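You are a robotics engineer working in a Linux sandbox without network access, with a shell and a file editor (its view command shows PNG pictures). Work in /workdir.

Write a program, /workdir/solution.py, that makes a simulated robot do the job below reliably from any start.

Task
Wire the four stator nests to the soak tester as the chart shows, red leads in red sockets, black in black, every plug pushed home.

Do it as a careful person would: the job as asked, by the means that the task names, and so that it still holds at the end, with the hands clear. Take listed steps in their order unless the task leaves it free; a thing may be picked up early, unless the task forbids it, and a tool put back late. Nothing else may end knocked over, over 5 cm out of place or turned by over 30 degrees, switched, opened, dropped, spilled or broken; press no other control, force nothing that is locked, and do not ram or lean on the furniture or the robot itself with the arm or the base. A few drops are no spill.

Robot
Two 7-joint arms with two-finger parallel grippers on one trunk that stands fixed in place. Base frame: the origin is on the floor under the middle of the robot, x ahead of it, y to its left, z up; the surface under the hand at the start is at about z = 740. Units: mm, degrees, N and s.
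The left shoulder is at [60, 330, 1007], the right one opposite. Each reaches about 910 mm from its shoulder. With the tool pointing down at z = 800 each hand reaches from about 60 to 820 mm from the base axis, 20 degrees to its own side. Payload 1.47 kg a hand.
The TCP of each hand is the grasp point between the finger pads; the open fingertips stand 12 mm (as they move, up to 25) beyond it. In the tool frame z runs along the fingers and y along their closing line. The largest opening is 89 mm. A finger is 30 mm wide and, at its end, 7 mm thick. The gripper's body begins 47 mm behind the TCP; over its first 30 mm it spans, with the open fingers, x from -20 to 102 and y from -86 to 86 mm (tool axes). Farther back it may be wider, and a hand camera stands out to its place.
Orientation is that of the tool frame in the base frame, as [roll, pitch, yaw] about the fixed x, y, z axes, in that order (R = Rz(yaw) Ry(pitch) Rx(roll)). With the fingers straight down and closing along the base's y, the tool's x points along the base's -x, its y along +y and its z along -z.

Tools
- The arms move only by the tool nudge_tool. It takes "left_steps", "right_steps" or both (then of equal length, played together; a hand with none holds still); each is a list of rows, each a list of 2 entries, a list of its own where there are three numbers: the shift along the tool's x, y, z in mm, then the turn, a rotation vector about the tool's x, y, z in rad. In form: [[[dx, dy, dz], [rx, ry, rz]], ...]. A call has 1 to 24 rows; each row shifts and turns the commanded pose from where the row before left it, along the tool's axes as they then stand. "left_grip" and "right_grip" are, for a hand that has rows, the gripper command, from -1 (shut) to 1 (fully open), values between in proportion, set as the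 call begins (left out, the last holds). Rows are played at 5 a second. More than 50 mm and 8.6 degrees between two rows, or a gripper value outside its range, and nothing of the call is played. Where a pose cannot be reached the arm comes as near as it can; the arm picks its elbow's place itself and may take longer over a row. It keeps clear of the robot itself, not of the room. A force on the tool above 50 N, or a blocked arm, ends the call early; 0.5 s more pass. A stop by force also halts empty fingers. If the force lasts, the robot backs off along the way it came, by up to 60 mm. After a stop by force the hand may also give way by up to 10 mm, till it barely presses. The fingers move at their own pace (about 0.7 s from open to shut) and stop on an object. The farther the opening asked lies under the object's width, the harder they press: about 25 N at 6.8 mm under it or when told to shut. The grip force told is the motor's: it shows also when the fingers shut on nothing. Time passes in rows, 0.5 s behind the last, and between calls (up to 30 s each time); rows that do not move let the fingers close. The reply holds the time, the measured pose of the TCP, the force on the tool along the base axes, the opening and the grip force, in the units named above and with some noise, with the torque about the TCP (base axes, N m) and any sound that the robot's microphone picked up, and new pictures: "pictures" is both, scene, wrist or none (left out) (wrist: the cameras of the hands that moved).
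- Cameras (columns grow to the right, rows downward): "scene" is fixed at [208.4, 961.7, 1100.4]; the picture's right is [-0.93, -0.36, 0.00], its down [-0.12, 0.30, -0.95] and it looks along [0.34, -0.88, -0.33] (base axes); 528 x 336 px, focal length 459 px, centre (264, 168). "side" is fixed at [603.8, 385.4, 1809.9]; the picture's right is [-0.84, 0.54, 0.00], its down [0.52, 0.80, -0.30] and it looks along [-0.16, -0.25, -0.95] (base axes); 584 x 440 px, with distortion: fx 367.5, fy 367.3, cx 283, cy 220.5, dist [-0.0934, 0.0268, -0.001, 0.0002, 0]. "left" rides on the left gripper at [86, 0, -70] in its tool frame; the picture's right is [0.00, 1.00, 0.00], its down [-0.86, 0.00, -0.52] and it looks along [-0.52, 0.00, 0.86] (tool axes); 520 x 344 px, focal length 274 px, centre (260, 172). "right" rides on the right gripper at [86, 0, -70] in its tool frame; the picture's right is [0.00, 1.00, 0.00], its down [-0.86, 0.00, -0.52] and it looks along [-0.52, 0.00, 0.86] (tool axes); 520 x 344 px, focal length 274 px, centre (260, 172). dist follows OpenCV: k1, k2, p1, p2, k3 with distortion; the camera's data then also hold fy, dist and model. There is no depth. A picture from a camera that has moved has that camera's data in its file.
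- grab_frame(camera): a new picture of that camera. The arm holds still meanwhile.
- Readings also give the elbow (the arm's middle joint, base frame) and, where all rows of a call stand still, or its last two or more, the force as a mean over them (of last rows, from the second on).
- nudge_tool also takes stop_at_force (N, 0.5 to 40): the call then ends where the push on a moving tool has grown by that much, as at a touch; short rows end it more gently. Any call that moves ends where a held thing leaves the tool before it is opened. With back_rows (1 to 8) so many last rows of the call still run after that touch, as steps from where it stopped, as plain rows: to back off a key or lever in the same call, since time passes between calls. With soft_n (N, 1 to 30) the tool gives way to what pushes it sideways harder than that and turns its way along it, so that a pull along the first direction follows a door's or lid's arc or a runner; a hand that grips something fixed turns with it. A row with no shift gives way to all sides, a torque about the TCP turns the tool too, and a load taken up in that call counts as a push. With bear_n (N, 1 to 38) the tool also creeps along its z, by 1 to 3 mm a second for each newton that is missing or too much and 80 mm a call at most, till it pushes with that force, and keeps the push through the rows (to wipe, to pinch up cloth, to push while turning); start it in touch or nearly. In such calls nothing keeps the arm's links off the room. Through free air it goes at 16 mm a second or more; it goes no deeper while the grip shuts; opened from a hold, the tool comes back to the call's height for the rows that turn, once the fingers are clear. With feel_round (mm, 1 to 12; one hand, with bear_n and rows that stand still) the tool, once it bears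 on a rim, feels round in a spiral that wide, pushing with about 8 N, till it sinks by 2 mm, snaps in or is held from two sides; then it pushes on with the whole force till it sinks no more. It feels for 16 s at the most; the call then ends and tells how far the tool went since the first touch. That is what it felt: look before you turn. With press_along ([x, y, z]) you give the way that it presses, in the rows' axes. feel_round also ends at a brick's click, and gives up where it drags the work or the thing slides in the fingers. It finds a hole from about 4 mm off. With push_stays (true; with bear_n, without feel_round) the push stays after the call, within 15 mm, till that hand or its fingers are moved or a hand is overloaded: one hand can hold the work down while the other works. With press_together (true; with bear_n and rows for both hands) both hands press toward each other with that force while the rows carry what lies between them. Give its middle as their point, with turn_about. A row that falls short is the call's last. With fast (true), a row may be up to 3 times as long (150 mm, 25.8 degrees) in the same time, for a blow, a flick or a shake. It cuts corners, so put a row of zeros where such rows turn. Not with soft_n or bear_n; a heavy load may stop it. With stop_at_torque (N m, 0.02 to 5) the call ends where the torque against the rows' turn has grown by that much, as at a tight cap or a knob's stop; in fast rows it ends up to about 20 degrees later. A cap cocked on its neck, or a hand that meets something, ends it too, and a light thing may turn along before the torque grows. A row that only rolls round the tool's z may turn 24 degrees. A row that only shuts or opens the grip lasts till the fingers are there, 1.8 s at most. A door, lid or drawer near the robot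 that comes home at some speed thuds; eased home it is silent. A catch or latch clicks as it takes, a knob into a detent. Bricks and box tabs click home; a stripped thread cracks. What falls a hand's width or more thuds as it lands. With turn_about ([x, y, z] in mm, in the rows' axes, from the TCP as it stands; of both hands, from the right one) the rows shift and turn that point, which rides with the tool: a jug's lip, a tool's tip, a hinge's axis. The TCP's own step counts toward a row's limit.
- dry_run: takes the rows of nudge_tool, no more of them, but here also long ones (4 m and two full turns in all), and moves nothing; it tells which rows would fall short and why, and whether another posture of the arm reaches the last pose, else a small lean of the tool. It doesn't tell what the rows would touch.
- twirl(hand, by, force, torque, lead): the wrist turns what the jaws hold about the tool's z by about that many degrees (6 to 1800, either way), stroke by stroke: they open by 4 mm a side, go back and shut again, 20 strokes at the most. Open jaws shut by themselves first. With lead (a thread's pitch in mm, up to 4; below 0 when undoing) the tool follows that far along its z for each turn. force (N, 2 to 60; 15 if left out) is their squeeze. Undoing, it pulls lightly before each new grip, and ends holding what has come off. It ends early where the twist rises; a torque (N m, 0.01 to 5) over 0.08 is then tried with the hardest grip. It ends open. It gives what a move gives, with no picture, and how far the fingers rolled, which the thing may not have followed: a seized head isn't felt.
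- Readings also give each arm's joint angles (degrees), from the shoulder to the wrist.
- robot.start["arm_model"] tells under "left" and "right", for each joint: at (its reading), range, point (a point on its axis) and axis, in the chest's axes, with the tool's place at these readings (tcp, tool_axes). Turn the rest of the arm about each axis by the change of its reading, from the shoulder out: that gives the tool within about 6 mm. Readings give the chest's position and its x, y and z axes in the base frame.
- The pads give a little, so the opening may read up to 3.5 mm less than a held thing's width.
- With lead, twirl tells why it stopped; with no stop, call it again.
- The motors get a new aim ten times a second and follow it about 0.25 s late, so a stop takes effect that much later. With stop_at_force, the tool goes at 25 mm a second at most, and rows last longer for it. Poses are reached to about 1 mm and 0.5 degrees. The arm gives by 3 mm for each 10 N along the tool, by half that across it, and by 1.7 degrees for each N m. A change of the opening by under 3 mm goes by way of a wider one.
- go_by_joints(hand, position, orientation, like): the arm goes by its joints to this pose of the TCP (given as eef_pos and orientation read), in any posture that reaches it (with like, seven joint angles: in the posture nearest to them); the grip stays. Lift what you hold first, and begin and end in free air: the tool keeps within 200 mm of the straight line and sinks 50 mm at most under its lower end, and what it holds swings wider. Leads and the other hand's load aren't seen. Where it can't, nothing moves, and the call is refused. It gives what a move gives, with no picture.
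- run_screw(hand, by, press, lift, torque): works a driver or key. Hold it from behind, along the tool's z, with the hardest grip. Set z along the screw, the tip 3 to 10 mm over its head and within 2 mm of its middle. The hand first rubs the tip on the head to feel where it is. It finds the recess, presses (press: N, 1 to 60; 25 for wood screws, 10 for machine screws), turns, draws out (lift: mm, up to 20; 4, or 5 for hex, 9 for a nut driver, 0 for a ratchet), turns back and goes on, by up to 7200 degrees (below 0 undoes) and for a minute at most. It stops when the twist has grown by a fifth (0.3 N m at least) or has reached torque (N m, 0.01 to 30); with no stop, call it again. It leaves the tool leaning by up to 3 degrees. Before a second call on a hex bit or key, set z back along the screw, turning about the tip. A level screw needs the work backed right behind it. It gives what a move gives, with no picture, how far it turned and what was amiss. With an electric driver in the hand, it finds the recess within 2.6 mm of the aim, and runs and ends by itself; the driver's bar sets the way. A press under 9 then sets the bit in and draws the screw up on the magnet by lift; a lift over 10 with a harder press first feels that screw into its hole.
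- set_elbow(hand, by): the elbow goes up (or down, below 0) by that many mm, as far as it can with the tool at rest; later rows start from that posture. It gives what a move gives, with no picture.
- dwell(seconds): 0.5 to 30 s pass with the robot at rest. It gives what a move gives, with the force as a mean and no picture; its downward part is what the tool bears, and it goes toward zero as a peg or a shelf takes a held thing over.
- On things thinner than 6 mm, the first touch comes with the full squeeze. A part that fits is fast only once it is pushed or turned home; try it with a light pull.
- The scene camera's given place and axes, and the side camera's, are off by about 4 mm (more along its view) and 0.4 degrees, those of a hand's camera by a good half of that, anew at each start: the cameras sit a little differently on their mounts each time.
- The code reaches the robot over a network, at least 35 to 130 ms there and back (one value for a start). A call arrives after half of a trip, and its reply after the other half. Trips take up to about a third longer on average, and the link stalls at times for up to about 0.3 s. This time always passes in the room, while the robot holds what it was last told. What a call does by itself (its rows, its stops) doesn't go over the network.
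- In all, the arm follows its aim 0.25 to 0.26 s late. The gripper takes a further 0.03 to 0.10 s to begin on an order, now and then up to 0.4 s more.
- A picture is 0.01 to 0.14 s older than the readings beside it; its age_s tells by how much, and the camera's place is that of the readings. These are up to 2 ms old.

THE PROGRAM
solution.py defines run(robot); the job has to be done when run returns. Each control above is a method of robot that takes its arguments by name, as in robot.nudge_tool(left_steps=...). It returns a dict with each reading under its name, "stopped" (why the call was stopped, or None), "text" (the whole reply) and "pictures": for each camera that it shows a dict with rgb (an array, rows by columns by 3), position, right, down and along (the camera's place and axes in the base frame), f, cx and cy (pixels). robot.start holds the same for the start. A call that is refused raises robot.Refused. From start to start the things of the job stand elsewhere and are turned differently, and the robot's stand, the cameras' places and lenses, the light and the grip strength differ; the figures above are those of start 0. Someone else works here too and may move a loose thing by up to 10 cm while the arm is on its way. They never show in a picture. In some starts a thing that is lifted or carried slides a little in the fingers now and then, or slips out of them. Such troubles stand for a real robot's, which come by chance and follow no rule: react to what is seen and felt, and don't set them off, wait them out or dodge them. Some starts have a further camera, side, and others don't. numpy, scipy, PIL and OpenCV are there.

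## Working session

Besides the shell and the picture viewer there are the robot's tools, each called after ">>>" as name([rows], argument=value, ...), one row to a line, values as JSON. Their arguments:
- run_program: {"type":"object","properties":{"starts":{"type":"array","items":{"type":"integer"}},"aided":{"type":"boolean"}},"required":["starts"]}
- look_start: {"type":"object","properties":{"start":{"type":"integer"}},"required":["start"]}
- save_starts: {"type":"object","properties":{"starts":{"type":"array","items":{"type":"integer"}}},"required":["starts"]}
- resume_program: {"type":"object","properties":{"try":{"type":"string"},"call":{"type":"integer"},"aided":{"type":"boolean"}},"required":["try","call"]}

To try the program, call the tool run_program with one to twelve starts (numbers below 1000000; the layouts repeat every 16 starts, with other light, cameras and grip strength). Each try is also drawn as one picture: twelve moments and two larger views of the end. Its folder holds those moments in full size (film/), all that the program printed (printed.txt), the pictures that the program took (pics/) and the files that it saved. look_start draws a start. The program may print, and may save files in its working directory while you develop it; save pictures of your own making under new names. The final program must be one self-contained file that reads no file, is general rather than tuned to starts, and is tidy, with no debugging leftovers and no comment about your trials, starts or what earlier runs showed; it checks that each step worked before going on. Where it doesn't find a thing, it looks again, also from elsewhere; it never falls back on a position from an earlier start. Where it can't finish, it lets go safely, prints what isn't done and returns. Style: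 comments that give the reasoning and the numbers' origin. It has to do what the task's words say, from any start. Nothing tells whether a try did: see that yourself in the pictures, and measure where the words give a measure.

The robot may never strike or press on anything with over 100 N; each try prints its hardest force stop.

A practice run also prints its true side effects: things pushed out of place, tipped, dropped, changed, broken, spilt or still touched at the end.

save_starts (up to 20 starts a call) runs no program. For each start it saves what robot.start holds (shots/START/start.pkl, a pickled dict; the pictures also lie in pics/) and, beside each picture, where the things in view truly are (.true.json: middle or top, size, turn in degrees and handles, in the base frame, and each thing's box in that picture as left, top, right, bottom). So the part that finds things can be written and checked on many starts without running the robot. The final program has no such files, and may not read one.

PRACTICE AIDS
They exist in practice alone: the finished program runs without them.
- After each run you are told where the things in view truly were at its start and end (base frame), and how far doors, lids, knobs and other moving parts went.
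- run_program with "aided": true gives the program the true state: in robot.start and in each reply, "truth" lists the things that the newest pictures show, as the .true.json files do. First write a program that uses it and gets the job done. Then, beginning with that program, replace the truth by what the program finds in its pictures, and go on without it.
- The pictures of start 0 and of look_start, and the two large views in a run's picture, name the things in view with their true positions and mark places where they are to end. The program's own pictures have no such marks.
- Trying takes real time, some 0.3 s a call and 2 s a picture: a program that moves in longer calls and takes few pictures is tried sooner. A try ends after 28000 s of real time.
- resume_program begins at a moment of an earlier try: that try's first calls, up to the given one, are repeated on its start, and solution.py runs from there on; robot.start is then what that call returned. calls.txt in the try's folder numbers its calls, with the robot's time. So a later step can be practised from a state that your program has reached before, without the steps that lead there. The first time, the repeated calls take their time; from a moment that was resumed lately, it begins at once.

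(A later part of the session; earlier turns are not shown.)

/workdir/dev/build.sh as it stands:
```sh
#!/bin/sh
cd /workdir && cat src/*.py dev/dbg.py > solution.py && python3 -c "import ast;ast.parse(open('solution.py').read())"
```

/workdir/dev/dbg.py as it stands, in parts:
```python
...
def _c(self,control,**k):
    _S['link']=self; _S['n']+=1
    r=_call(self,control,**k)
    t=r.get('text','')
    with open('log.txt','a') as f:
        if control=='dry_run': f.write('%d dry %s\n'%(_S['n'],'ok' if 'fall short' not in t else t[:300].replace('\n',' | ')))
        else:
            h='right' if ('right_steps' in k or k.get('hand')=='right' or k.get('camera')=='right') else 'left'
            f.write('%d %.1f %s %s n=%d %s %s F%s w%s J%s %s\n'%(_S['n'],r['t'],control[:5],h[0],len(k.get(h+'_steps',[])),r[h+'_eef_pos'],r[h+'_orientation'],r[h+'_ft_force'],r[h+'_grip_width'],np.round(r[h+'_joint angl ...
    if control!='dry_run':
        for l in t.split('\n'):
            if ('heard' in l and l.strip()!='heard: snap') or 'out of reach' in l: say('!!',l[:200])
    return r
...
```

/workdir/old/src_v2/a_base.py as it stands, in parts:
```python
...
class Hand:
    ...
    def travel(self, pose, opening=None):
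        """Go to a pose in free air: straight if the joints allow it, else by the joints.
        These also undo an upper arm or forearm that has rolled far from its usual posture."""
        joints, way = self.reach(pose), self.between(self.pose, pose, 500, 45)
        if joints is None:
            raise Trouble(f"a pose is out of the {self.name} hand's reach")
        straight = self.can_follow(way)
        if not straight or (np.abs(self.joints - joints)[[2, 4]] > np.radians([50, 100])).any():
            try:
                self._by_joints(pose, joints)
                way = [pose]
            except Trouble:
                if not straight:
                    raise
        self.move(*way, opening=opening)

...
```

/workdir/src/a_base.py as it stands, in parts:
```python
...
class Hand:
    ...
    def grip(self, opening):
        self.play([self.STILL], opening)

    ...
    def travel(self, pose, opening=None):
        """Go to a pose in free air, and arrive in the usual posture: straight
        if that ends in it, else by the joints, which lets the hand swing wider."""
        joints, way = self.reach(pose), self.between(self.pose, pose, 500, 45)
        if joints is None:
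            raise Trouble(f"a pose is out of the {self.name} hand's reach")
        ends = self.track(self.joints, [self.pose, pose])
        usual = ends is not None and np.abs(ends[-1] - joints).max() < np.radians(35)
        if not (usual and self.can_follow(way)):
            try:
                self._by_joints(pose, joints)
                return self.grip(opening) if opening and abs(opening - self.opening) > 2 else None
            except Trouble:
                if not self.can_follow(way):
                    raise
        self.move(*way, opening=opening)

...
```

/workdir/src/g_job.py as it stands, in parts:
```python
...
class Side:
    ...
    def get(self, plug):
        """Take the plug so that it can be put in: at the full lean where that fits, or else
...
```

```bash
cd /workdir && python3 - <<'E'
def sub(path,a,b):
    s=open(path).read(); assert s.count(a)==1,(path,a[:60],s.count(a)); open(path,'w').write(s.replace(a,b))
sub('/workdir/src/a_base.py','''                return self.grip(opening) if opening and abs(opening - self.opening) > 2 else None
''','''                way = [pose]
''')
sub('/workdir/dev/dbg.py',"else:\n            h='right' if ('right_steps' in k or k.get('hand')=='right' or k.get('camera')=='right') else 'left'","elif control!='grab_frame':\n            h='right' if ('right_steps' in k or k.get('hand')=='right') else 'left'")
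E
sh dev/build.sh
```

```text
(no output)
```

>>> run_program(starts=[1,9], aided=true)

```text
start 1: the program ran to its end; ended at 1175 s after 881 calls; force stops 0; side effects: none; picture: runs/014_start1/film.png
truly, at the start (base frame, mm): red lead middle [558.0, 449.0, 743.0]; red plug middle [505.0, 354.0, 746.0], turned -19.0 degrees; red plug middle [540.0, 341.0, 746.0], turned -18.0 degrees; black lead middle [571.0, -338.0, 744.0]; black plug middle [502.0, -256.0, 746.0], turned 27.0 degrees; black plug middle [534.0, -232.0, 746.0], turned 26.0 degrees; red lead middle [586.0, -340.0, 744.0]; red plug middle [590.0, -232.0, 746.0], turned 152.0 degrees; red plug middle [630.0, -238.0, 746.0], turned 168.0 degrees; black lead middle [595.0, 489.0, 743.0]; black plug middle [600.0, 380.0, 746.0], turned -24.0 degrees; black plug middle [636.0, 388.0, 746.0], turned 21.0 degrees; red lead middle [712.0, 455.0, 743.0]; red plug middle [702.0, 346.0, 746.0], turned 9.0 degrees; red plug middle [739.0, 349.0, 746.0], turned 120.0 degrees; black lead middle [689.0, -332.0, 743.0]
truly, at the end (base frame, mm): red lead middle [678.0, 148.0, 807.0]; red plug middle [717.0, 47.0, 782.0], turned 143.0 degrees; red plug middle [604.0, 243.0, 782.0], turned -176.0 degrees; black lead middle [678.0, -2.0, 809.0]; black plug middle [717.0, 97.0, 782.0], turned -168.0 degrees; black plug middle [604.0, -99.0, 782.0], turned -169.0 degrees; red lead middle [700.0, 26.0, 807.0]; red plug middle [604.0, -51.0, 782.0], turned 168.0 degrees; red plug middle [717.0, 145.0, 782.0], turned 119.0 degrees; black lead middle [707.0, 126.0, 810.0]; black plug middle [717.0, 195.0, 782.0], turned -129.0 degrees; black plug middle [604.0, 97.0, 782.0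], turned -126.0 degrees; red lead middle [697.0, 162.0, 808.0]; red plug middle [604.0, 145.0, 782.0], turned 104.0 degrees; red plug middle [717.0, 243.0, 782.0], turned 177.0 degrees; black lead middle [685.0, -30.0, 825.0]
e [-0.3, -0.0, 0.0] 0 0.92
[590 789] touch -0.1
[596 797] touch -0.0
[603 804] slip -14.0 0.25 12.6
[607 808] slip 13.75 0.58 7.0
[611 811] slip 1.75 0.59 12.2
[615 814] slip -1.75 0.53 12.0
[619 817] slip -1.0 0.6 12.5
[621 818] CARRY black 3 psi -160.0 4
[628 839] feel [0.1, 0.3, -16.3] True 
[639 848] TAKE [534.0, -234.0] 116 60.0 15 cl 0.0
[643 855] close [0.4, 0.4, 0.0] 0 0.9
[647 860] touch -0.2
[650 862] slip 0.0 0.6 12.6
[653 866] SPREAD [604.0, -384.0] -90 286 -0.4 top [538.0, -204.0, 1171.0]
[656 869] CARRY black 4 psi 170.0 0
[660 879] feel [0.3, 0.9, -15.7] True 
[671 889] loose [(246, 41, 0.86, True)] of 1 0
[671 889] TAKE [603.0, -344.0] -117 60.0 0 cl 0.0
[675 898] close [-0.4, -0.6, 0.0] 0 0.89
[680 904] touch -0.3
[683 906] slip -13.25 0.19 12.7
right hand: the plug cannot be made out between the fingers
[683 906] TROUBLE the plug cannot be made out between the fingers
[700 923] loose [(244, 42, 0.88, True)] of 1 0
[700 923] FETCH [602.0, -343.0] -117 20 0 cl 0.0 to [600.0, -339.0] -90.0
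[705 934] close [0.5, -0.3, 0.0] 1 0.96
[710 941] touch -0.0
[716 948] touch 0.5
[721 953] slip -13.5 0.28 12.4
[725 957] slip -14.0 0.43 6.4
[729 960] slip -12.0 0.36 6.5
right hand: the fingers do not close well on the plug (2.4 mm)
[732 963] TROUBLE the fingers do not close well on the plug (2.4 mm)
[749 979] loose [(222, 20, 0.83, True)] of 1 0
[749 979] PULL OUT
[758 996] !! heard: pop
[761 1002] SPREAD [653.0, -380.0] -80 286 -0.3 top [578.0, -52.0, 1172.0]
[764 1005] CARRY black 4 psi -160.0 0
[770 1020] feel [-0.1, 0.3, -15.7] True sweep
[781 1030] loose [(244, 44, 0.86, True)] of 1 0
[781 1030] TAKE [657.0, -336.0] -99 60.0 0 cl 0.0
[785 1039] close [-0.2, -0.4, 0.0] 0 0.95
[788 1043] touch -0.2
[791 1045] slip 2.0 0.38 12.4
[795 1048] slip 0.25 0.29 12.6
[797 1049] CARRY black B psi 170.0 4
[805 1073] feel [0.6, 0.3, -12.1] False sweep
[806 1073] look 806
[808 1078] feel [-0.4, 0.6, -15.2] False sweep
[809 1078] look 809
[813 1098] feel [-1.8, 3.7, -12.5] False sweep
[814 1098] look 814
right hand: the plug does not snap home
[817 1103] TROUBLE the plug does not snap home
[836 1120] loose [(233, 56, 0.89, True)] of 1 0
[836 1120] TAKE [806.0, -212.0] 61 60.0 0 cl 0.0
[840 1126] close [-0.1, 0.2, 0.0] 0 0.94
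[843 1130] touch -0.4
[846 1132] slip -1.25 0.87 12.3
[848 1133] CARRY black B psi -180.0 4
[856 1152] feel [0.0, -0.6, -14.7] True sweep
all eight leads are wired
TRUTH  r0 b0 r0 b0 r0 -- -- -- | r0 -- r0 b0 -- -- r0 b0 |
real 2148 s, cpu 94

start 9: the program ran to its end; ended at 884 s after 642 calls; force stops 0; side effects: none; picture: runs/014_start9/film.png
truly, at the start (base frame, mm): red lead middle [383.0, 462.0, 743.0]; red plug middle [385.0, 352.0, 746.0], turned 17.0 degrees; red plug middle [422.0, 360.0, 746.0], turned 127.0 degrees; black lead middle [410.0, -320.0, 743.0]; black plug middle [371.0, -218.0, 746.0], turned 5.0 degrees; black plug middle [408.0, -211.0, 746.0], turned -161.0 degrees; red lead middle [498.0, -346.0, 743.0]; red plug middle [463.0, -243.0, 746.0], turned -164.0 degrees; red plug middle [500.0, -237.0, 746.0], turned -137.0 degrees; black lead middle [487.0, 492.0, 743.0]; black plug middle [472.0, 384.0, 746.0], turned 174.0 degrees; black plug middle [510.0, 385.0, 746.0], turned 149.0 degrees; red lead middle [508.0, 417.0, 746.0]; red plug middle [541.0, 316.0, 746.0], turned 37.0 degrees; red plug middle [576.0, 331.0, 746.0], turned -160.0 degrees; black lead middle [594.0, -337.0, 743.0]
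truly, at the end (base frame, mm): red lead middle [525.0, 148.0, 796.0]; red plug middle [567.0, 47.0, 782.0], turned 146.0 degrees; red plug middle [454.0, 243.0, 782.0], turned -167.0 degrees; black lead middle [528.0, -5.0, 803.0]; black plug middle [567.0, 97.0, 782.0], turned -134.0 degrees; black plug middle [454.0, -99.0, 782.0], turned 172.0 degrees; red lead middle [518.0, 50.0, 817.0]; red plug middle [567.0, 145.0, 782.0], turned -161.0 degrees; red plug middle [454.0, -51.0, 782.0], turned 180.0 degrees; black lead middle [528.0, 102.0, 803.0]; black plug middle [567.0, -1.0, 782.0], turned 159.0 degrees; black plug middle [454.0, 195.0, 782.0], turned 180.0 degrees; red lead middle [542.0, 160.0, 805.0]; red plug middle [454.0, 145.0, 782.0], turned 103.0 degrees; red plug middle [567.0, 243.0, 782.0], turned 146.0 degrees; black lead middle [529.0, -24.0, 797.0]
 0.88
[349 479] touch -0.2
[352 481] slip -0.75 0.49 12.5
[355 485] SPREAD [566.0, -385.0] -90 286 -0.2 top [586.0, -202.0, 1170.0]
[358 488] CARRY black D psi -150.0 0
[363 500] feel [1.0, 0.4, -15.5] True 
[374 510] loose [(229, 60, 0.93, True)] of 3 2
[374 510] TAKE [583.0, -327.0] -114 60.0 0 cl 0.0
[378 521] close [-0.9, -1.0, 0.0] -2 0.96
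[381 525] touch -0.1
[384 527] slip 0.75 0.71 12.4
[386 528] CARRY black 3 psi -150.0 4
[392 550] feel [0.5, -0.3, -16.0] True 
[404 561] TAKE [675.0, -210.0] 76 60.0 0 cl 0.0
[408 567] close [0.2, 1.1, 0.0] 1 0.95
[413 574] touch -0.1
[416 576] slip -0.25 0.79 12.2
[419 580] SPREAD [566.0, -337.0] -90 286 -0.3 top [677.0, -185.0, 1169.0]
[422 583] CARRY red D psi -150.0 0
[426 593] feel [-0.0, 0.8, -15.5] True 
[437 604] loose [(258, 51, 0.97, True)] of 3 2
[437 604] FETCH [606.0, -305.0] -114 20 0 cl 0.0 to [609.0, -320.0] -75.0
[441 615] close [0.5, 0.9, 0.0] 0 0.92
[443 618] touch 0.1
[448 625] touch 0.3
[453 630] slip 2.75 0.87 12.5
[457 634] slip 3.75 1.07 11.9
[461 637] slip 3.0 0.96 12.6
[465 640] slip 3.0 0.89 12.4
[469 642] slip 3.25 0.97 12.0
[473 646] slip -0.5 1.11 12.6
[475 647] CARRY red 3 psi -150.0 4
[481 667] feel [0.5, 0.1, -14.9] True 
[492 677] FETCH [500.0, -239.0] 99 20 0 cl 0.0 to [509.0, -200.0] 90.0
[496 685] close [0.4, -0.5, 0.0] 0 0.98
[499 690] touch -0.1
[504 696] touch 0.7
[510 702] slip -1.5 0.58 12.3
[513 706] SPREAD [503.0, -332.0] -80 286 -0.3 top [502.0, -174.0, 1170.0]
[516 709] CARRY red 4 psi -180.0 0
[521 721] feel [0.1, 0.4, -15.7] True 
[532 730] loose [(252, 38, 0.9, True)] of 1 0
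[532 730] TAKE [512.0, -295.0] -100 60.0 0 cl 0.0
[536 741] close [0.6, -0.2, 0.0] 0 0.95
[538 744] touch 0.1
[541 746] slip 1.75 0.7 12.5
[545 749] slip 0.25 0.78 12.8
[547 750] CARRY red B psi 170.0 4
[554 774] feel [0.2, 0.3, -17.7] True sweep
[565 783] TAKE [407.0, -211.0] 101 60.0 15 cl 0.01
[569 789] close [0.8, -1.1, 0.0] 0 0.89
[573 794] touch -0.4
[576 796] slip -1.0 0.4 12.6
[579 800] SPREAD [453.0, -384.0] -90 286 -0.4 top [410.0, -186.0, 1171.0]
[582 803] CARRY black 4 psi 170.0 0
[588 815] feel [0.8, 0.3, -15.2] True 
[599 824] loose [(246, 40, 0.88, True)] of 1 0
[599 824] TAKE [455.0, -344.0] -115 60.0 0 cl 0.0
[603 834] close [-0.5, -1.5, 0.0] -2 0.96
[606 839] touch -0.2
[609 841] slip -0.25 0.69 12.4
[611 842] CARRY black B psi -180.0 4
[617 861] feel [0.1, 0.9, -15.2] True 
all eight leads are wired
TRUTH  r0 -- r0 b0 r0 b0 -- -- | r0 b0 r0 -- -- -- r0 b0 |
real 1520 s, cpu 73
```

```bash
cd /workdir && cat > dev/pp.py <<'E'
import sys,re
# compact print of a run's printed.txt; -q: only the unusual lines; optional call range
q='-q' in sys.argv; A=[a for a in sys.argv[1:] if a!='-q']
runs=[a for a in A if not a.isdigit()]; R=[int(a) for a in A if a.isdigit()] or [0,99999]
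for run in runs:
    lines=[]; cur=['',False]; lines.append(cur)
    def new(t,odd=False):
        global cur; cur=[t,odd]; lines.append(cur)
    def add(t,odd=False): cur[0]+=t; cur[1]|=odd
    for l in open(f'/workdir/runs/{run}/printed.txt'):
        l=l.rstrip().replace('np.float64','').replace('.0,',',').replace('.0]',']').replace('60.0','60').replace('the commanded pose is now the measured one','').replace(', ',',')
        m=re.match(r'\[(\d+) (\d+)\] (\S+)(.*)',l)
        if not m:
            if not l.startswith((' ','left hand:','right hand:','TRUTH','the chart says A to 2,B to 4,C to 1,D to 3')): new(l[:160],True)
            continue
        n,t,k,r=m.groups()
        if not R[0]<=int(n)<=R[1]: continue
        v=[float(x) for x in re.findall(r'-?\d[\d.]*',r)]
        if k=='close':
            if abs(v[0])+abs(v[1])>5 or abs(v[3])>8 or v[4]<0.6: add(' close'+r,True)
        elif k=='touch':
            if abs(v[0])>1.5: add(' touch'+r,True)
        elif k=='slip': add(' s%g'%v[0]+('(c%g)'%v[1] if v[1]<0.3 else '')+('/%g'%v[2] if abs(v[2]-12.3)>0.7 else ''),abs(v[0])>5 or v[1]<0.3 or cur[0].count(' s')>2)
        elif k in('TAKE','FETCH'): new(f'{n} {k}'+r.replace(' 60 0 ',' ').replace(' cl 0.0 ',' ').removesuffix(' cl 0.0')[:150]+getattr(sys,'_l','')); sys._l=''
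        elif k in('TROUBLE','PULL','!!'): new(f'{n} {k}'+r[:170],True)
        elif k=='loose':
            if r.count('(')!=1: new(f'{n} loose'+r,True)
            else: sys._l=' d%d/%d'%(v[0],v[1])
        elif k=='SPREAD': add(' SP'+r.split(' top')[0])
        elif k=='CARRY': add(' >'+r[:-2].replace('.0','').replace(' psi',''))
        elif k=='feel': add(f' f{n}'+r.replace('True','ok').rstrip(),'True' not in r or max(abs(v[0]),abs(v[1]))>2.5 or v[2]<-18)
        elif k!='look': add(f' {k}'+r,True)
    print('==',run); print('\n'.join(t for t,odd in lines if t and (odd or not q)))
E
python3 dev/pp.py 014_start1; python3 dev/pp.py 014_start9 0 360; python3 - <<'E'
import cv2,numpy as np
cv2.imwrite('/workdir/out/m.png',np.vstack([cv2.imread(f'/workdir/runs/014_start{n}/end.png') for n in(1,9)]))
E
```

```text
== 014_start1
57 TAKE [739,351] -86 s0 SP [717,498] 90 256 0.2 > red A 170 f78 [-0.3,-0.5,-15.5] ok
89 TAKE [727,471] 113 60 -15 d229/29 s2.25 s-1.5 > red 2 150 f112 [-0.4,-0.6,-15.1] ok
123 TAKE [599,383] -77 s-0.25 SP [717,480] 90 286 -0.3 > black A -130 f144 [0.5,-0.7,-14.6] ok
155 TAKE [687,467] 88 d275/33 s-2.5 s-1 > black 2 170 f179 [0.1,-0.8,-15.2] ok
190 FETCH [802,388] -106 20 45 cl 0.12 to [801,383] -60 s-6.25 s13.25/7.2 s1 SP [555,476] 100 286 -0.1 > black 1 -180 f228 [0.1,-0.4,-14.8] ok
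239 TAKE [544,460] 116 d273/19 s0.5 > black C -170 f258 [-0.2,-0.7,-15.9] ok
269 TAKE [531,326] -152 s0.75 SP [560,494] 100 256 0.2 > red 1 -170 f291 [0.3,-0.8,-15.2] ok
302 TAKE [572,456] 135 d217/40 s0.5 > red C -170 f319 [0.1,-0.5,-15.6] ok
356 TAKE [589,-234] 73 s-1.75 s-0.5 SP [604,-336] -90 286 0.1 > red 4 160 f383 [0.2,0.6,-15.2] ok
394 TAKE [611,-345] -92 d294/11 s1 > red B -180 f414 [-0.5,0.3,-17.2] ok
425 TAKE [827,-189] 114 60 -45 cl 0.33 s-14 s-14/9.8 s5.75/5.8 s6.25/6 s14/6.9 s2.75
457 TROUBLE the fingers do not close well on the plug (24.5 mm)
474 TAKE [826,-187] 93 60 -30 cl 0.13 s0.5 SP [767,-332] -80 286 -0.0 > red D 140 f495 [-0.9,0.3,-16.9] ok
506 FETCH [769,-300] -101 0 0 to [780,-320] -75.0 d255/32 s0.25 > red 3 -160 f537 [-0.5,0.2,-16.7] ok
548 TAKE [716,-228] 83 60 15 s0 SP [717,-385] -90 286 -0.3 > black D -180 f571 [-0.6,-1.1,-16.1] ok
582 FETCH [733,-340] -108 20 0 to [720,-340] -90.0 d242/48 s-14(c0.25) s13.75/7 s1.75 s-1.75 s-1 > black 3 -160 f628 [0.1,0.3,-16.3] ok
639 TAKE [534,-234] 116 60 15 s0 SP [604,-384] -90 286 -0.4 > black 4 170 f660 [0.3,0.9,-15.7] ok
671 TAKE [603,-344] -117 d246/41 s-13.25(c0.19)
683 TROUBLE the plug cannot be made out between the fingers
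700 FETCH [602,-343] -117 20 0 to [600,-339] -90.0 d244/42 s-13.5(c0.28) s-14/6.4 s-12/6.5
732 TROUBLE the fingers do not close well on the plug (2.4 mm)
749 PULL OUT
758 !! heard: pop SP [653,-380] -80 286 -0.3 > black 4 -160 f770 [-0.1,0.3,-15.7] ok sweep
781 TAKE [657,-336] -99 d244/44 s2 s0.25(c0.29) > black B 170 f805 [0.6,0.3,-12.1] False sweep f808 [-0.4,0.6,-15.2] False sweep f813 [-1.8,3.7,-12.5] False sweep
817 TROUBLE the plug does not snap home
836 TAKE [806,-212] 61 d233/56 s-1.25 > black B -180 f856 [0,-0.6,-14.7] ok sweep
all eight leads are wired
real 2148 s,cpu 94
== 014_start9
57 TAKE [641,339] -59 s-0.75 SP [616,475] 80 286 -0.1 > black A 150 f79 [-0.2,-0.2,-15.6] ok
90 TAKE [628,488] 84 d300/17 s-2.75 s0.25 > black 2 150 f114 [0.3,-0.3,-15.5] ok
125 TAKE [574,333] -66 s0.5 SP [567,498] 90 256 0.2 > red A 150 f147 [-0.2,0.2,-15.5] ok
158 TAKE [582,472] 109 d231/30 s0.5 > red 2 150 f177 [0.3,-0,-15.4] ok
188 TAKE [510,387] -87 s-2 s0.25 SP [454,480] 90 286 -0.1 > black 1 -180 f215 [-0.1,-0.3,-16.5] ok
226 TAKE [476,450] 109 d257/38 s-0.75 > black C -170 f243 [-0.2,-0.9,-16] ok
254 TAKE [421,362] -79 s0 SP [454,498] 90 256 0.2 > red 1 -170 f275 [-0.4,0.3,-17.4] ok
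286 TAKE [458,468] 123 d226/30 s-1 > red C -170 f305 [0.2,-0.4,-15.3] ok
342 TAKE [592,-229] 100 s-0.75 SP [566,-385] -90 286 -0.2 > black D -150
all eight leads are wired
real 1520 s,cpu 73
```

View /workdir/out/m.png

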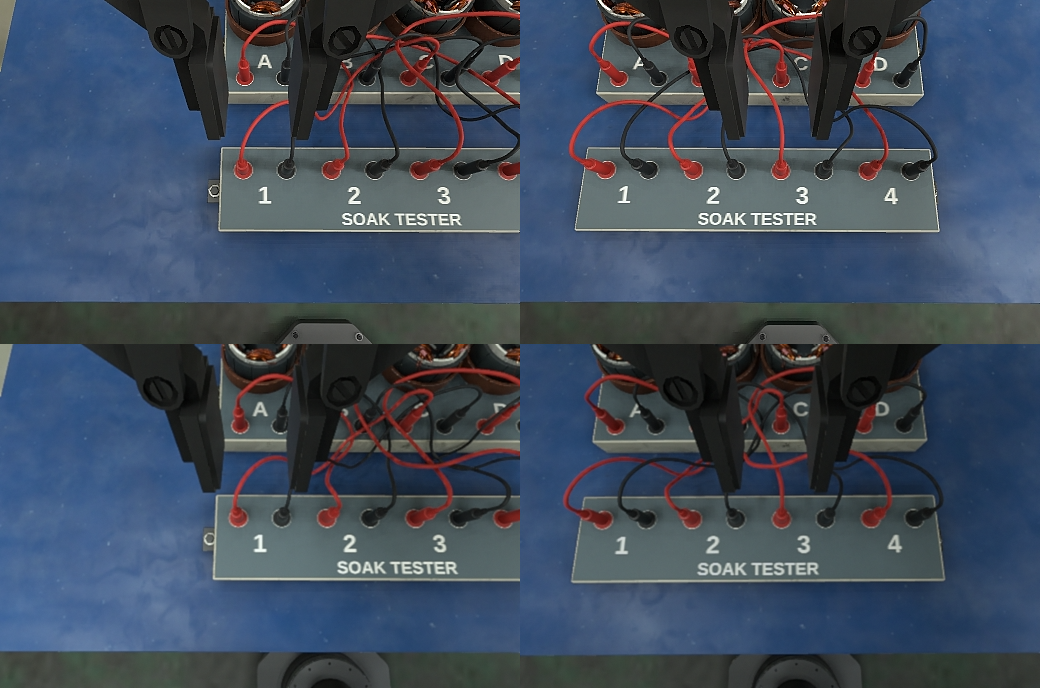

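```bash
cd /workdir && wc -l src/*.py dev/dbg.py && cat src/a_base.py
```

```text
  385 src/a_base.py
  128 src/b_bench.py
   28 src/c_chart.py
  227 src/d_scene.py
  152 src/e_plan.py
  196 src/f_work.py
  400 src/g_job.py
   74 dev/dbg.py
 1590 total
"""Wire the four stator nests to the soak tester as the chart shows.

The hand cameras are calibrated on the sockets, the chart is read, and each
hand then wires the leads that lie on its side, one plug after the other.
A lying plug is taken with the hand leaning 60 degrees over its cord; a
quarter turn about the fingers' closing line then stands it upright, with
the hand 30 degrees off the vertical and the plug in view of its camera.
Units: mm, degrees (radians where named so), N.
"""
import itertools

import cv2
import numpy as np
from scipy import ndimage
from scipy.optimize import least_squares, linear_sum_assignment, minimize
from scipy.spatial.transform import Rotation

UP = np.array([0.0, 0.0, 1.0])

# The parts, as measured in close pictures.
PIN, BARREL, RELIEF = 14.0, 28.0, 10.0   # lengths along a plug, from its tip
PLUG_RADIUS = 6.0
CORD = 335.0                             # from relief to relief
BOX_HEIGHT = 30.0
SOCKET_RADIUS = 9.4                      # inner edge of the white ring
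PAIR_PITCH, PAIR_WIDTH, ROW_GAP = 98.0, 48.0, 113.0

# The hand, in its tool frame.
BENCH_Z = 740.0                          # from the robot's description; only a first guess
MOUNT = np.array([86.0, 0.0, -70.0])     # nominal place of the camera
CAMERA_PITCH = 31.1                      # between its view and the tool's z
FINGER_TIP, FINGER_HALF, FINGER_THICK = 25.0, 15.0, 7.0   # with openings up to 35
FULL_OPENING = 89.0
OPENING = 28.0                           # 8 a side round a barrel, clear of its twin 38 away


class Trouble(Exception):
    """A step did not work; the caller looks again and retries."""


# ---------------------------------------------------------------- geometry

def unit(v):
    v = np.asarray(v, float)
    return v / np.linalg.norm(v)


def heading(yaw):
    return np.array([np.cos(np.radians(yaw)), np.sin(np.radians(yaw)), 0.0])


def yaw_of(v):
    return float(np.degrees(np.arctan2(v[1], v[0])))


def wrap(angle):
    return (angle + 180.0) % 360.0 - 180.0


def turn(axis, angle):
    return Rotation.from_rotvec(np.radians(angle) * unit(axis)).as_matrix()


def rotvec(matrix):
    return Rotation.from_matrix(matrix).as_rotvec()


def disc(radius):
    return cv2.getStructuringElement(cv2.MORPH_ELLIPSE, (2 * radius + 1, 2 * radius + 1))


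def ramp(values, zero, one):
    return np.clip((values - zero) / (one - zero), 0, 1)


def tool_axes(yaw, lean, roll=0.0):
    """Tool axes with the camera toward `yaw` and the fingers tipped by `lean`
    toward that side (below 0: away from it), then rolled about that heading."""
    h = heading(yaw)
    s, c = np.sin(np.radians(lean)), np.cos(np.radians(lean))
    x, z = c * h + s * UP, s * h - c * UP
    return turn(h, roll) @ np.stack([x, np.cross(z, x), z], 1)


def camera_pose(place, yaw, tilt):
    """Tool pose that puts the camera at `place`, the picture's top toward `yaw`,
    looking down and by `tilt` toward the picture's bottom."""
    axes = tool_axes(yaw, CAMERA_PITCH - tilt)
    return np.asarray(place, float) - axes @ MOUNT, axes


class Grid:
    """Cells on a level plane; rows run along the base's x, columns along its y."""

    def __init__(self, low, high, cell):
        self.low, self.cell = np.asarray(low, float)[:2], cell
        self.shape = tuple(np.ceil((np.asarray(high)[:2] - self.low) / cell).astype(int) + 1)
        self.xy = self.low + cell * np.moveaxis(np.indices(self.shape), 0, -1)

    @classmethod
    def around(cls, middle, half, cell):
        return cls(np.asarray(middle)[:2] - half, np.asarray(middle)[:2] + half, cell)

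    def points(self, z):
        return np.dstack([self.xy, np.full(self.shape, float(z))])

    def sample(self, values, points, outside=0.0, order=1):
        index = (np.asarray(points)[..., :2] - self.low) / self.cell
        flat = ndimage.map_coordinates(values, index.reshape(-1, 2).T, order=order, cval=outside)
        return flat.reshape(index.shape[:-1])


class View:
    """A hand camera's picture. Its place is taken from the TCP reading, in
    which all moves are made, and corrected by the hand's calibration."""

    def __init__(self, hand, picture):
        self.rgb = picture["rgb"].astype(np.float32)
        self.tcp, self.tool = hand.pose
        self.error = hand.camera_error
        u, _, v = np.linalg.svd(np.stack([picture[k] for k in ("right", "down", "along")], 1))
        self.given_axes = u @ v
        self.f = picture["f"]
        self.centre = np.array([picture["cx"], picture["cy"]]) - 0.5   # to pixel indices
        self.clear = self._outside_fingers(hand.opening)

    def placed(self, error=None):
        error = self.error if error is None else error
        return (self.tcp + self.tool @ (MOUNT + error[:3]),
                self.given_axes @ Rotation.from_rotvec(error[3:]).as_matrix())

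    def project(self, points, error=None):
        place, axes = self.placed(error)
        local = (np.asarray(points, float) - place) @ axes
        return self.centre + self.f * local[..., :2] / np.maximum(local[..., 2:], 1e-3)

    def ray(self, pixel):
        return self.placed()[1] @ np.append((pixel - self.centre) / self.f, 1.0)

    def _outside_fingers(self, opening):
        """Pixels not covered by the fingers and their links, with 3 mm to spare."""
        clear = np.ones(self.rgb.shape[:2], np.uint8)
        for side in (1, -1):
            for y0, y1, z0, z1 in ((-3, 12, -15, 28), (-3, 20, -25, 8), (-3, 45, -60, -12)):
                corners = np.array([[x, side * (opening / 2 + y), z] for x in (-18, 18)
                                    for y in (y0, y1) for z in (z0, z1)])
                pixels = self.project(self.tcp + corners @ self.tool.T)
                cv2.fillConvexPoly(clear, cv2.convexHull(pixels.astype(np.int32)), 0)
        return clear

    def at(self, points, image=None):
        """The picture's values where the points appear, and whether they are seen."""
        image = self.rgb if image is None else image
        pixels = np.clip(self.project(points), -9, 9999).astype(np.float32)
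        shape = pixels.shape[:-1]
        rows = np.resize(pixels, (-(-pixels.size // 2048), 1024, 2))   # OpenCV wants a modest 2-D array
        values = cv2.remap(image, rows, None, cv2.INTER_LINEAR, borderMode=cv2.BORDER_REPLICATE)
        seen = cv2.remap(self.clear, rows, None, cv2.INTER_NEAREST) > 0
        return np.resize(values, shape + image.shape[2:]), np.resize(seen, shape)


# -------------------------------------------------------------------- arms

class Kinematics:
    """The arm's chain from robot.start["arm_model"], to plan within its reach."""

    def __init__(self, model, chest):
        self.zero = np.radians(model["at"])
        self.low, self.high = np.radians(model["range"]).T
        self.points = np.array(model["point"]) + chest
        self.axes = np.array([unit(a) for a in model["axis"]])
        self.tcp, self.tool = np.array(model["tcp"]) + chest, np.array(model["tool_axes"]).T
        self.cross = np.array([np.cross(np.eye(3), a) for a in self.axes])

    def forward(self, joints):
        d = (joints - self.zero)[:, None, None]
        turns = np.eye(3) + np.sin(d) * self.cross + (1 - np.cos(d)) * self.cross @ self.cross
        rot, shift = np.eye(3), np.zeros(3)
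        points, axes = np.zeros((7, 3)), np.zeros((7, 3))
        for i in range(7):
            points[i], axes[i] = rot @ self.points[i] + shift, rot @ self.axes[i]
            rot = rot @ turns[i]
            shift = points[i] - rot @ self.points[i]
        return rot @ self.tcp + shift, rot @ self.tool, points, axes

    def solve(self, pose, joints, spare):
        """Joints (radians) near the given ones that reach the pose, or None. They keep `spare`
        degrees from their ends, and the elbow twice that from 21, where the arm is straight."""
        low, high = self.low + np.radians(spare), self.high - np.radians(spare)
        low[3] = np.radians(21 + 2 * spare)
        joints, best = np.clip(joints, low, high), np.inf
        for step in range(40):
            tcp, tool, points, axes = self.forward(joints)
            miss = np.r_[(pose[0] - tcp) / 300, rotvec(pose[1] @ tool.T)]
            size = np.abs(miss).max()
            if size < 2e-3:
                return joints
            if step > 8 and size > 0.98 * best:
                break
            best = min(best, size)
            jacobian = np.vstack([np.cross(axes, tcp - points).T / 300, axes.T])
            for _ in range(2):   # once more without the joints that push against their ends
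                move = jacobian.T @ np.linalg.solve(jacobian @ jacobian.T + 1e-3 * np.eye(6), miss)
                jacobian[:, ((joints <= low) & (move < 0)) | ((joints >= high) & (move > 0))] = 0
            joints = np.clip(joints + move * min(1.0, 0.4 / np.abs(move).max()), low, high)
        return None


class Link:
    """The robot and its latest readings."""

    def __init__(self, robot):
        self.robot, self.now = robot, dict(robot.start)
        self.popped = False   # a plug was heard to leave its socket

    def call(self, control, **arguments):
        try:
            reply = getattr(self.robot, control)(**arguments)
        except self.robot.Refused as why:
            raise Trouble(f"{control} was refused: {why}") from None
        if control != "dry_run":
            self.now.update(reply)
            self.popped |= self.heard("pop")
        return reply

    def heard(self, sound):
        return any(line.startswith("heard") and sound in line for line in self.now["text"].splitlines())


class Hand:
    STILL = [[0.0, 0.0, 0.0], [0.0, 0.0, 0.0]]
    # The usual postures, joints 1 to 6: with the camera inward, and outward, where joint 7 is near its end.
    INWARD, OUTWARD = [30, 25, -25, 110, 25, 70], [55, 50, -45, 110, 0, 60]

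    def __init__(self, link, name):
        self.link, self.name = link, name
        self.side = 1 if name == "left" else -1
        self.arm = Kinematics(link.now["arm_model"][name], np.array(link.now["chest position"]))
        self.camera_error = np.zeros(6)   # shift in tool axes, turn (radians) in the camera's

    def _reading(self, key):
        return np.array(self.link.now[f"{self.name}_{key}"], float)

    @property
    def pose(self):
        angles = self._reading("orientation")
        return self._reading("eef_pos"), Rotation.from_euler("xyz", angles, degrees=True).as_matrix()

    @property
    def opening(self):
        return float(self._reading("grip_width"))

    @property
    def force(self):
        return self._reading("ft_force")

    @property
    def joints(self):
        return np.radians(self._reading("joint angles"))

    def yaw(self, left_yaw):
        """A heading given for the left hand, mirrored for the right one."""
        return wrap(self.side * left_yaw)

    def twist(self, axes):
        """The camera's heading, as for the left hand and in the span that joint 7 can turn through."""
        return (self.side * (yaw_of(axes[:, 1]) + 90) + 215) % 360 - 215

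    def reach(self, pose):
        """Joints for the pose, near the usual posture; or None."""
        twist = self.twist(pose[1])
        return self.arm.solve(pose, np.radians((self.OUTWARD if twist > 30 else self.INWARD) + [twist + 20]), 6)

    def between(self, start, goal, step, angle):
        """Poses on the straight way to the goal, turning the way round that joint 7 allows."""
        spin = self.side * (self.twist(goal[1]) - self.twist(start[1]))
        lean = rotvec(start[1].T @ turn(UP, -spin) @ goal[1])
        n = int(max(np.linalg.norm(goal[0] - start[0]) / step,
                    np.hypot(spin, np.degrees(np.linalg.norm(lean))) / angle)) + 1
        return [(start[0] + s * (goal[0] - start[0]),
                 turn(UP, s * spin) @ start[1] @ Rotation.from_rotvec(s * lean).as_matrix())
                for s in np.arange(1, n + 1) / n]

    def track(self, joints, stops):
        """The joints on the way through the stops, or None. Like the robot, this moves them as little as it can."""
        found = [joints]
        for pose in (pose for leg in zip(stops, stops[1:]) for pose in self.between(*leg, 60, 15)):
            found.append(self.arm.solve(pose, found[-1], 2))
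            if found[-1] is None:
                return None
        return found

    def look(self):
        return View(self, self.link.call("grab_frame", camera=self.name)["pictures"][self.name])

    def _rows(self, way, step, angle):
        (place, axes), rows = self.pose, []
        for goal, goal_axes in way:
            spin = rotvec(axes.T @ goal_axes)
            n = max(1, int(np.ceil(max(np.linalg.norm(goal - place) / step,
                                       np.degrees(np.linalg.norm(spin)) / angle))))
            for _ in range(n):
                rows.append([(axes.T @ (goal - place) / n).tolist(), (spin / n).tolist()])
                axes = axes @ Rotation.from_rotvec(spin / n).as_matrix()
            place = goal
        return rows

    def play(self, rows, opening=None, **options):
        """Play rows; the reply is that of the last call made."""
        if opening is not None:
            options[f"{self.name}_grip"] = 2 * opening / FULL_OPENING - 1
        for i in range(0, len(rows), 24):
            reply = self.link.call("nudge_tool", **{f"{self.name}_steps": rows[i:i + 24]}, **options)
            if reply["stopped"] or "out of reach" in reply["text"]:
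                break
        return reply

    def can_follow(self, way):
        reply = self.link.call("dry_run", **{f"{self.name}_steps": self._rows(way, 500, 70)[:24]})
        return "fall short" not in reply["text"]

    def move(self, *way, opening=None, step=40.0, angle=8.0):
        """Go through the poses in straight lines; a last still row lets the arm settle."""
        reply = self.play(self._rows(way, step, angle) + [self.STILL], opening)
        if reply["stopped"]:
            raise Trouble(f"the {self.name} hand was stopped: {reply['stopped']}")
        if "out of reach" in reply["text"]:
            self._by_joints(self.pose, self.joints)   # brings the aim back to where the hand is
            raise Trouble(f"the {self.name} hand fell short of its aim")

    def settle(self, pose, tolerance=0.5):
        """Correct the aim until the measured pose is the wanted one."""
        for _ in range(4):
            place, axes = self.pose
            if (np.linalg.norm(pose[0] - place) < tolerance
                    and np.degrees(np.linalg.norm(rotvec(axes.T @ pose[1]))) < 0.6):
                return
            self.move(pose)
        if np.linalg.norm(pose[0] - self.pose[0]) > tolerance + 1.5:
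            raise Trouble(f"the {self.name} hand does not get to its place")

    def shift(self, by, step=40.0, rest=1, **options):
        """Shift the aim by a vector in base axes, whatever the tool bears on."""
        place, axes = self.pose
        rows = self._rows([(place + by, axes)], step, 8.0)
        return self.play(rows + [self.STILL] * rest, **options)

    def grip(self, opening):
        self.play([self.STILL], opening)

    def _by_joints(self, pose, joints):
        angles = Rotation.from_matrix(pose[1]).as_euler("xyz", degrees=True)
        self.link.call("go_by_joints", hand=self.name, position=pose[0].tolist(),
                       orientation=angles.tolist(), like=np.degrees(joints).tolist())

    def travel(self, pose, opening=None):
        """Go to a pose in free air, and arrive in the usual posture: straight
        if that ends in it, else by the joints, which lets the hand swing wider."""
        joints, way = self.reach(pose), self.between(self.pose, pose, 500, 45)
        if joints is None:
            raise Trouble(f"a pose is out of the {self.name} hand's reach")
        ends = self.track(self.joints, [self.pose, pose])
        usual = ends is not None and np.abs(ends[-1] - joints).max() < np.radians(35)
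        if not (usual and self.can_follow(way)):
            try:
                self._by_joints(pose, joints)
                way = [pose]
            except Trouble:
                if not self.can_follow(way):
                    raise
        self.move(*way, opening=opening)

    def look_from(self, place, yaw, tilt):
        """A picture from about there: a place out of reach is drawn toward the shoulder."""
        place, home = np.array(place, float), self.arm.points[0] + [350.0, 0.0, 0.0]
        for _ in range(12):
            pose = camera_pose(place, yaw, tilt)
            if self.reach(pose) is not None:
                break
            place[:2] += 20 * unit((home - place)[:2])
        self.travel(pose, OPENING)
        return self.look()

    def park(self):
        self.travel((np.array([380.0, self.side * 400, 1060.0]), tool_axes(self.yaw(-135), 0)), OPENING)
```

```bash
cd /workdir && cat src/f_work.py
```

```text
# ------------------------------------------------------------- the handwork

class Worker:
    """One hand's steps with a plug: take it, set it right in the fingers, put it in, pull it out."""

    CAGE = 17.0   # an opening in which a barrel is free but cannot turn away

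    def __init__(self, hand, ground):
        self.hand, self.ground, self.bench = hand, ground, ground.bench
        self.plan = Planner(hand, ground)
        self.hold = None   # of the plug in the fingers

    def go(self, goal):
        way = self.plan.route(self.hand.pose, goal, self.hold)
        if not way:
            raise Trouble("there is no clear way")
        self.hand.move(*way)

    def rise(self):
        """Up to where the hand is clear of the bench: straight, or as nearly so as the arm can."""
        hand, level = self.hand, self.bench.floor + CLEAR
        place, axes = hand.pose
        if place[2] > level - 25:
            return
        goals = [(np.array([place[0] + ahead, place[1] + hand.side * out, level]), axes)
                 for ahead, out in ((0, 0), (40, 0), (-40, 0), (20, 50), (-90, 0))]
        for goal in goals:
            if hand.can_follow([goal]):
                return hand.move(goal)
        # A joint is at its end. Only a change of posture frees it, and that needs some air first.
        hand.shift(max(0.0, level - 75 - place[2]) * UP)
        hand.travel(next((goal for goal in goals if hand.reach(goal) is not None), goals[0]))

    def check_held(self):
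        if self.hand.opening < 2 * PLUG_RADIUS - 3:   # a barrel reads 12.3
            self.hold = None
            raise Trouble("the plug has slipped out of the fingers")

    def touch_down(self, grasp):
        """From 15 over the grasp down to the bench, then just off it; False if something is in the way."""
        self.hand.settle(grasp.above(15), 1.0)
        self.hand.shift(-17 * UP, step=2.5, stop_at_force=3)
        high = self.hand.pose[0][2] - grasp.pose[0][2]
        say("touch", round(high, 1))
        self.hand.shift((0.8 + max(self.hand.force[2], 0) / 4) * UP, rest=0)
        return high < 4.5   # a cord under a finger does no harm

    def take(self, grasp, high, look):
        """Look again from close by, for the aim and as the lead may have moved; then grip."""
        hand = self.hand
        hand.travel(high)
        way = self.plan.through([hand.pose, look])
        if not way:
            raise Trouble("there is no clear way down")
        hand.move(*way, opening=grasp.opening)
        for _ in range(2):
            close = Survey(self.ground, [hand.look()], grasp.plug.middle, (75, 75))
            same = [p for p in close.plugs(grasp.plug.colour, 0.35) if p.matches(grasp.plug, 16, 30)]
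            if not same:
                raise Trouble("the plug is not where it was seen")
            plug = min(same, key=lambda p: np.linalg.norm(p.middle - grasp.plug.middle))
            say("close", plug.middle - grasp.plug.middle, round(wrap(plug.yaw - grasp.plug.yaw)), round(plug.score, 2))
            turned = Grasp(plug, grasp.lean, grasp.skew)
            grasp = turned if self.plan.fits(turned.pose) else Grasp(plug, grasp.lean, wrap(grasp.yaw - plug.yaw))
            self.go(grasp.above(15))
            if self.touch_down(grasp):
                return self.close_on(grasp)
            hand.shift(10 * UP, rest=0)
            self.go(look)
        raise Trouble("a finger comes down on something")

    def close_on(self, grasp):
        """Grip and lift. At the full lean the hand first shifts along the plug till it sits right."""
        hand = self.hand
        for attempt in range(6):
            hand.grip(0)
            if not 5 < hand.opening < 2 * PLUG_RADIUS + 3:
                break
            slip = self.slip(grasp) if grasp.lean == LEAN else 0.0
            if abs(slip) < 1.7 and hand.opening > 2 * PLUG_RADIUS - 2:
                place, axes = hand.pose
                tip = place + axes @ grasp.hold.tip + slip * grasp.pin
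                pin = heading(yaw_of(axes[:, 1]) + 90)
                self.hold = Hold((place, axes), np.append(tip[:2], grasp.plug.middle[2]), pin)
                hand.move((place + 30 * UP, axes))
                return self.check_held()
            hand.grip(self.CAGE + 1.5 * attempt)   # wider each time, as a finger may drag the plug along
            hand.shift(slip * grasp.pin, step=5)
        raise Trouble(f"the fingers do not close well on the plug ({hand.opening:.1f} mm)")

    def slip(self, grasp):
        """How much farther than meant the plug lies out of the fingers, from its bare pin.
        That is a stripe 12 long, paler than what is beside it; the barrel's rim hides the rest."""
        view, (place, axes) = self.hand.look(), self.hand.pose
        tip = np.append((place + axes @ grasp.hold.tip)[:2], grasp.plug.middle[2])
        along, across = np.arange(-32, 20, 0.25), np.arange(-8, 8.1, 0.25)
        rgb, _ = view.at(Plug(None, tip, grasp.yaw).point(along[:, None], across))
        pale = np.log(rgb[..., :2].min(2) + 10)
        pattern = np.repeat([-1.0, 1.0, -1.0], [24, 48, 24]) / 48
        found = []
        for middle in np.arange(-2.0, 2.1, 0.5):
            aside = np.abs(across - middle)
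            stripe = pale[:, aside < 1.3].mean(1) - pale[:, (aside > 3.5) & (aside < 5.5)].mean(1)
            match = np.correlate(stripe, pattern)
            found.append((match.max(), along[match.argmax() + 72]))
        contrast, slip = max(found)
        say("slip", slip, round(float(contrast), 2), round(self.hand.opening, 1))
        if contrast < 0.2:
            raise Trouble("the plug cannot be made out between the fingers")
        return slip

    def regrip(self, goal, lean):
        """Lay the held plug at the goal, and go to the full lean while it lies between the loose fingers."""
        hand, down = self.hand, Grasp(goal, lean)
        self.go(down.above(15))
        self.check_held()
        touched = self.touch_down(down)
        hand.grip(self.CAGE)
        self.hold = None
        tilt = [Grasp(goal, step).above(1.5) for step in np.linspace(lean, LEAN, 10)]
        if not touched or not self.plan.through(tilt):
            raise Trouble("the plug cannot be gripped anew there")
        hand.move(*tilt[1:])
        hand.settle(Grasp(goal).above(0.8), 0.8)
        self.close_on(Grasp(goal))

    def put_in(self, socket, yaw, sweep):
        """From over the socket: enter, push till the plug snaps home, let go."""
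        hand, hold, hole = self.hand, self.hold, self.bench.sockets[socket]

        def over(height, aside=0.0):
            return hold.upright(yaw, hole + height * UP + aside)

        sweep = socket_pixel(hand.look(), hole, 4) is None or sweep
        hand.move(over(3))
        if sweep:   # a cord may lie across the socket: the pin circles it to push that aside
            hand.move(*[over(2, 13 * heading(yaw + a)) for a in range(0, 406, 45)], over(3))
        hand.settle(over(3), 1.2)
        for push, search in ((16, 5), (20, 8), (24, 8)):   # a plug snaps at about 11 N
            self.check_held()
            hand.play([hand.STILL] * 3, bear_n=push, feel_round=search, press_along=hold.axis.tolist())
            sunk = over(0)[0][2] - hand.pose[0][2]
            say("feel", hand.pose[0] - over(0)[0], hand.link.heard("snap"), "sweep" * sweep)
            if hand.link.heard("snap"):
                self.ground.note(socket, True)
                return self.let_go()
            say("look", hand.look().n)
            if sunk > PIN + 1:   # the fingers are down on the box, as the plug has slid back: grip it higher
                hand.grip(self.CAGE)
                hand.move((hand.pose[0] + 7 * UP, hand.pose[1]))
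                hand.grip(0)
            else:
                hand.move(over(3))
        hand.shift(25 * UP, step=4)
        hand.move(over(ENTRY))
        raise Trouble("the plug does not snap home")

    def let_go(self):
        """Open, and draw the fingers off the plug, upward and a little backward."""
        hand = self.hand
        hand.grip(max(OPENING, hand.opening))
        self.hold = None
        place, axes = hand.pose
        way = (place + 25 * UP - 15 * axes[:, 2], axes), (place + 60 * UP - 25 * axes[:, 2], axes)
        if place[2] < self.bench.floor + CLEAR - 50 and hand.can_follow(way):
            hand.move(*way)

    def pull_out(self, socket, best):
        """Take a plug out of its socket, held as for putting it in."""
        hand, hole = self.hand, self.bench.sockets[socket]
        hold = Grasp(Plug(None, hole, 0)).hold
        self.ground.note(socket, False)
        try:
            for yaw in self.plan.stances(socket, hold, best)[:6:2]:
                entry, home = (hold.upright(yaw, hole + h * UP) for h in (ENTRY, -PIN))
                self.rise()
                hand.travel((entry[0] + 60 * UP, entry[1]), OPENING)
                hand.move((home[0] + 45 * UP, home[1]))
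                hand.settle((home[0] + 45 * UP, home[1]), 1.2)
                if not hand.shift(-45 * UP, step=5, stop_at_force=6)["stopped"]:
                    hand.settle(home, 1.0)
                    hand.grip(0)
                    if abs(hand.opening - 2 * PLUG_RADIUS) < 2:
                        self.hold, popped = hold, hand.link.popped
                        hand.shift(25 * UP, step=4)
                        hand.link.popped = popped   # this pop is meant
                        hand.move(entry)
                        return self.check_held()
                self.let_go()
            raise Trouble("the plug in the socket cannot be gripped")
        except Trouble:
            self.ground.note(socket, True)
            hand.link.popped = True   # a look will tell whether it is still in
            raise
```

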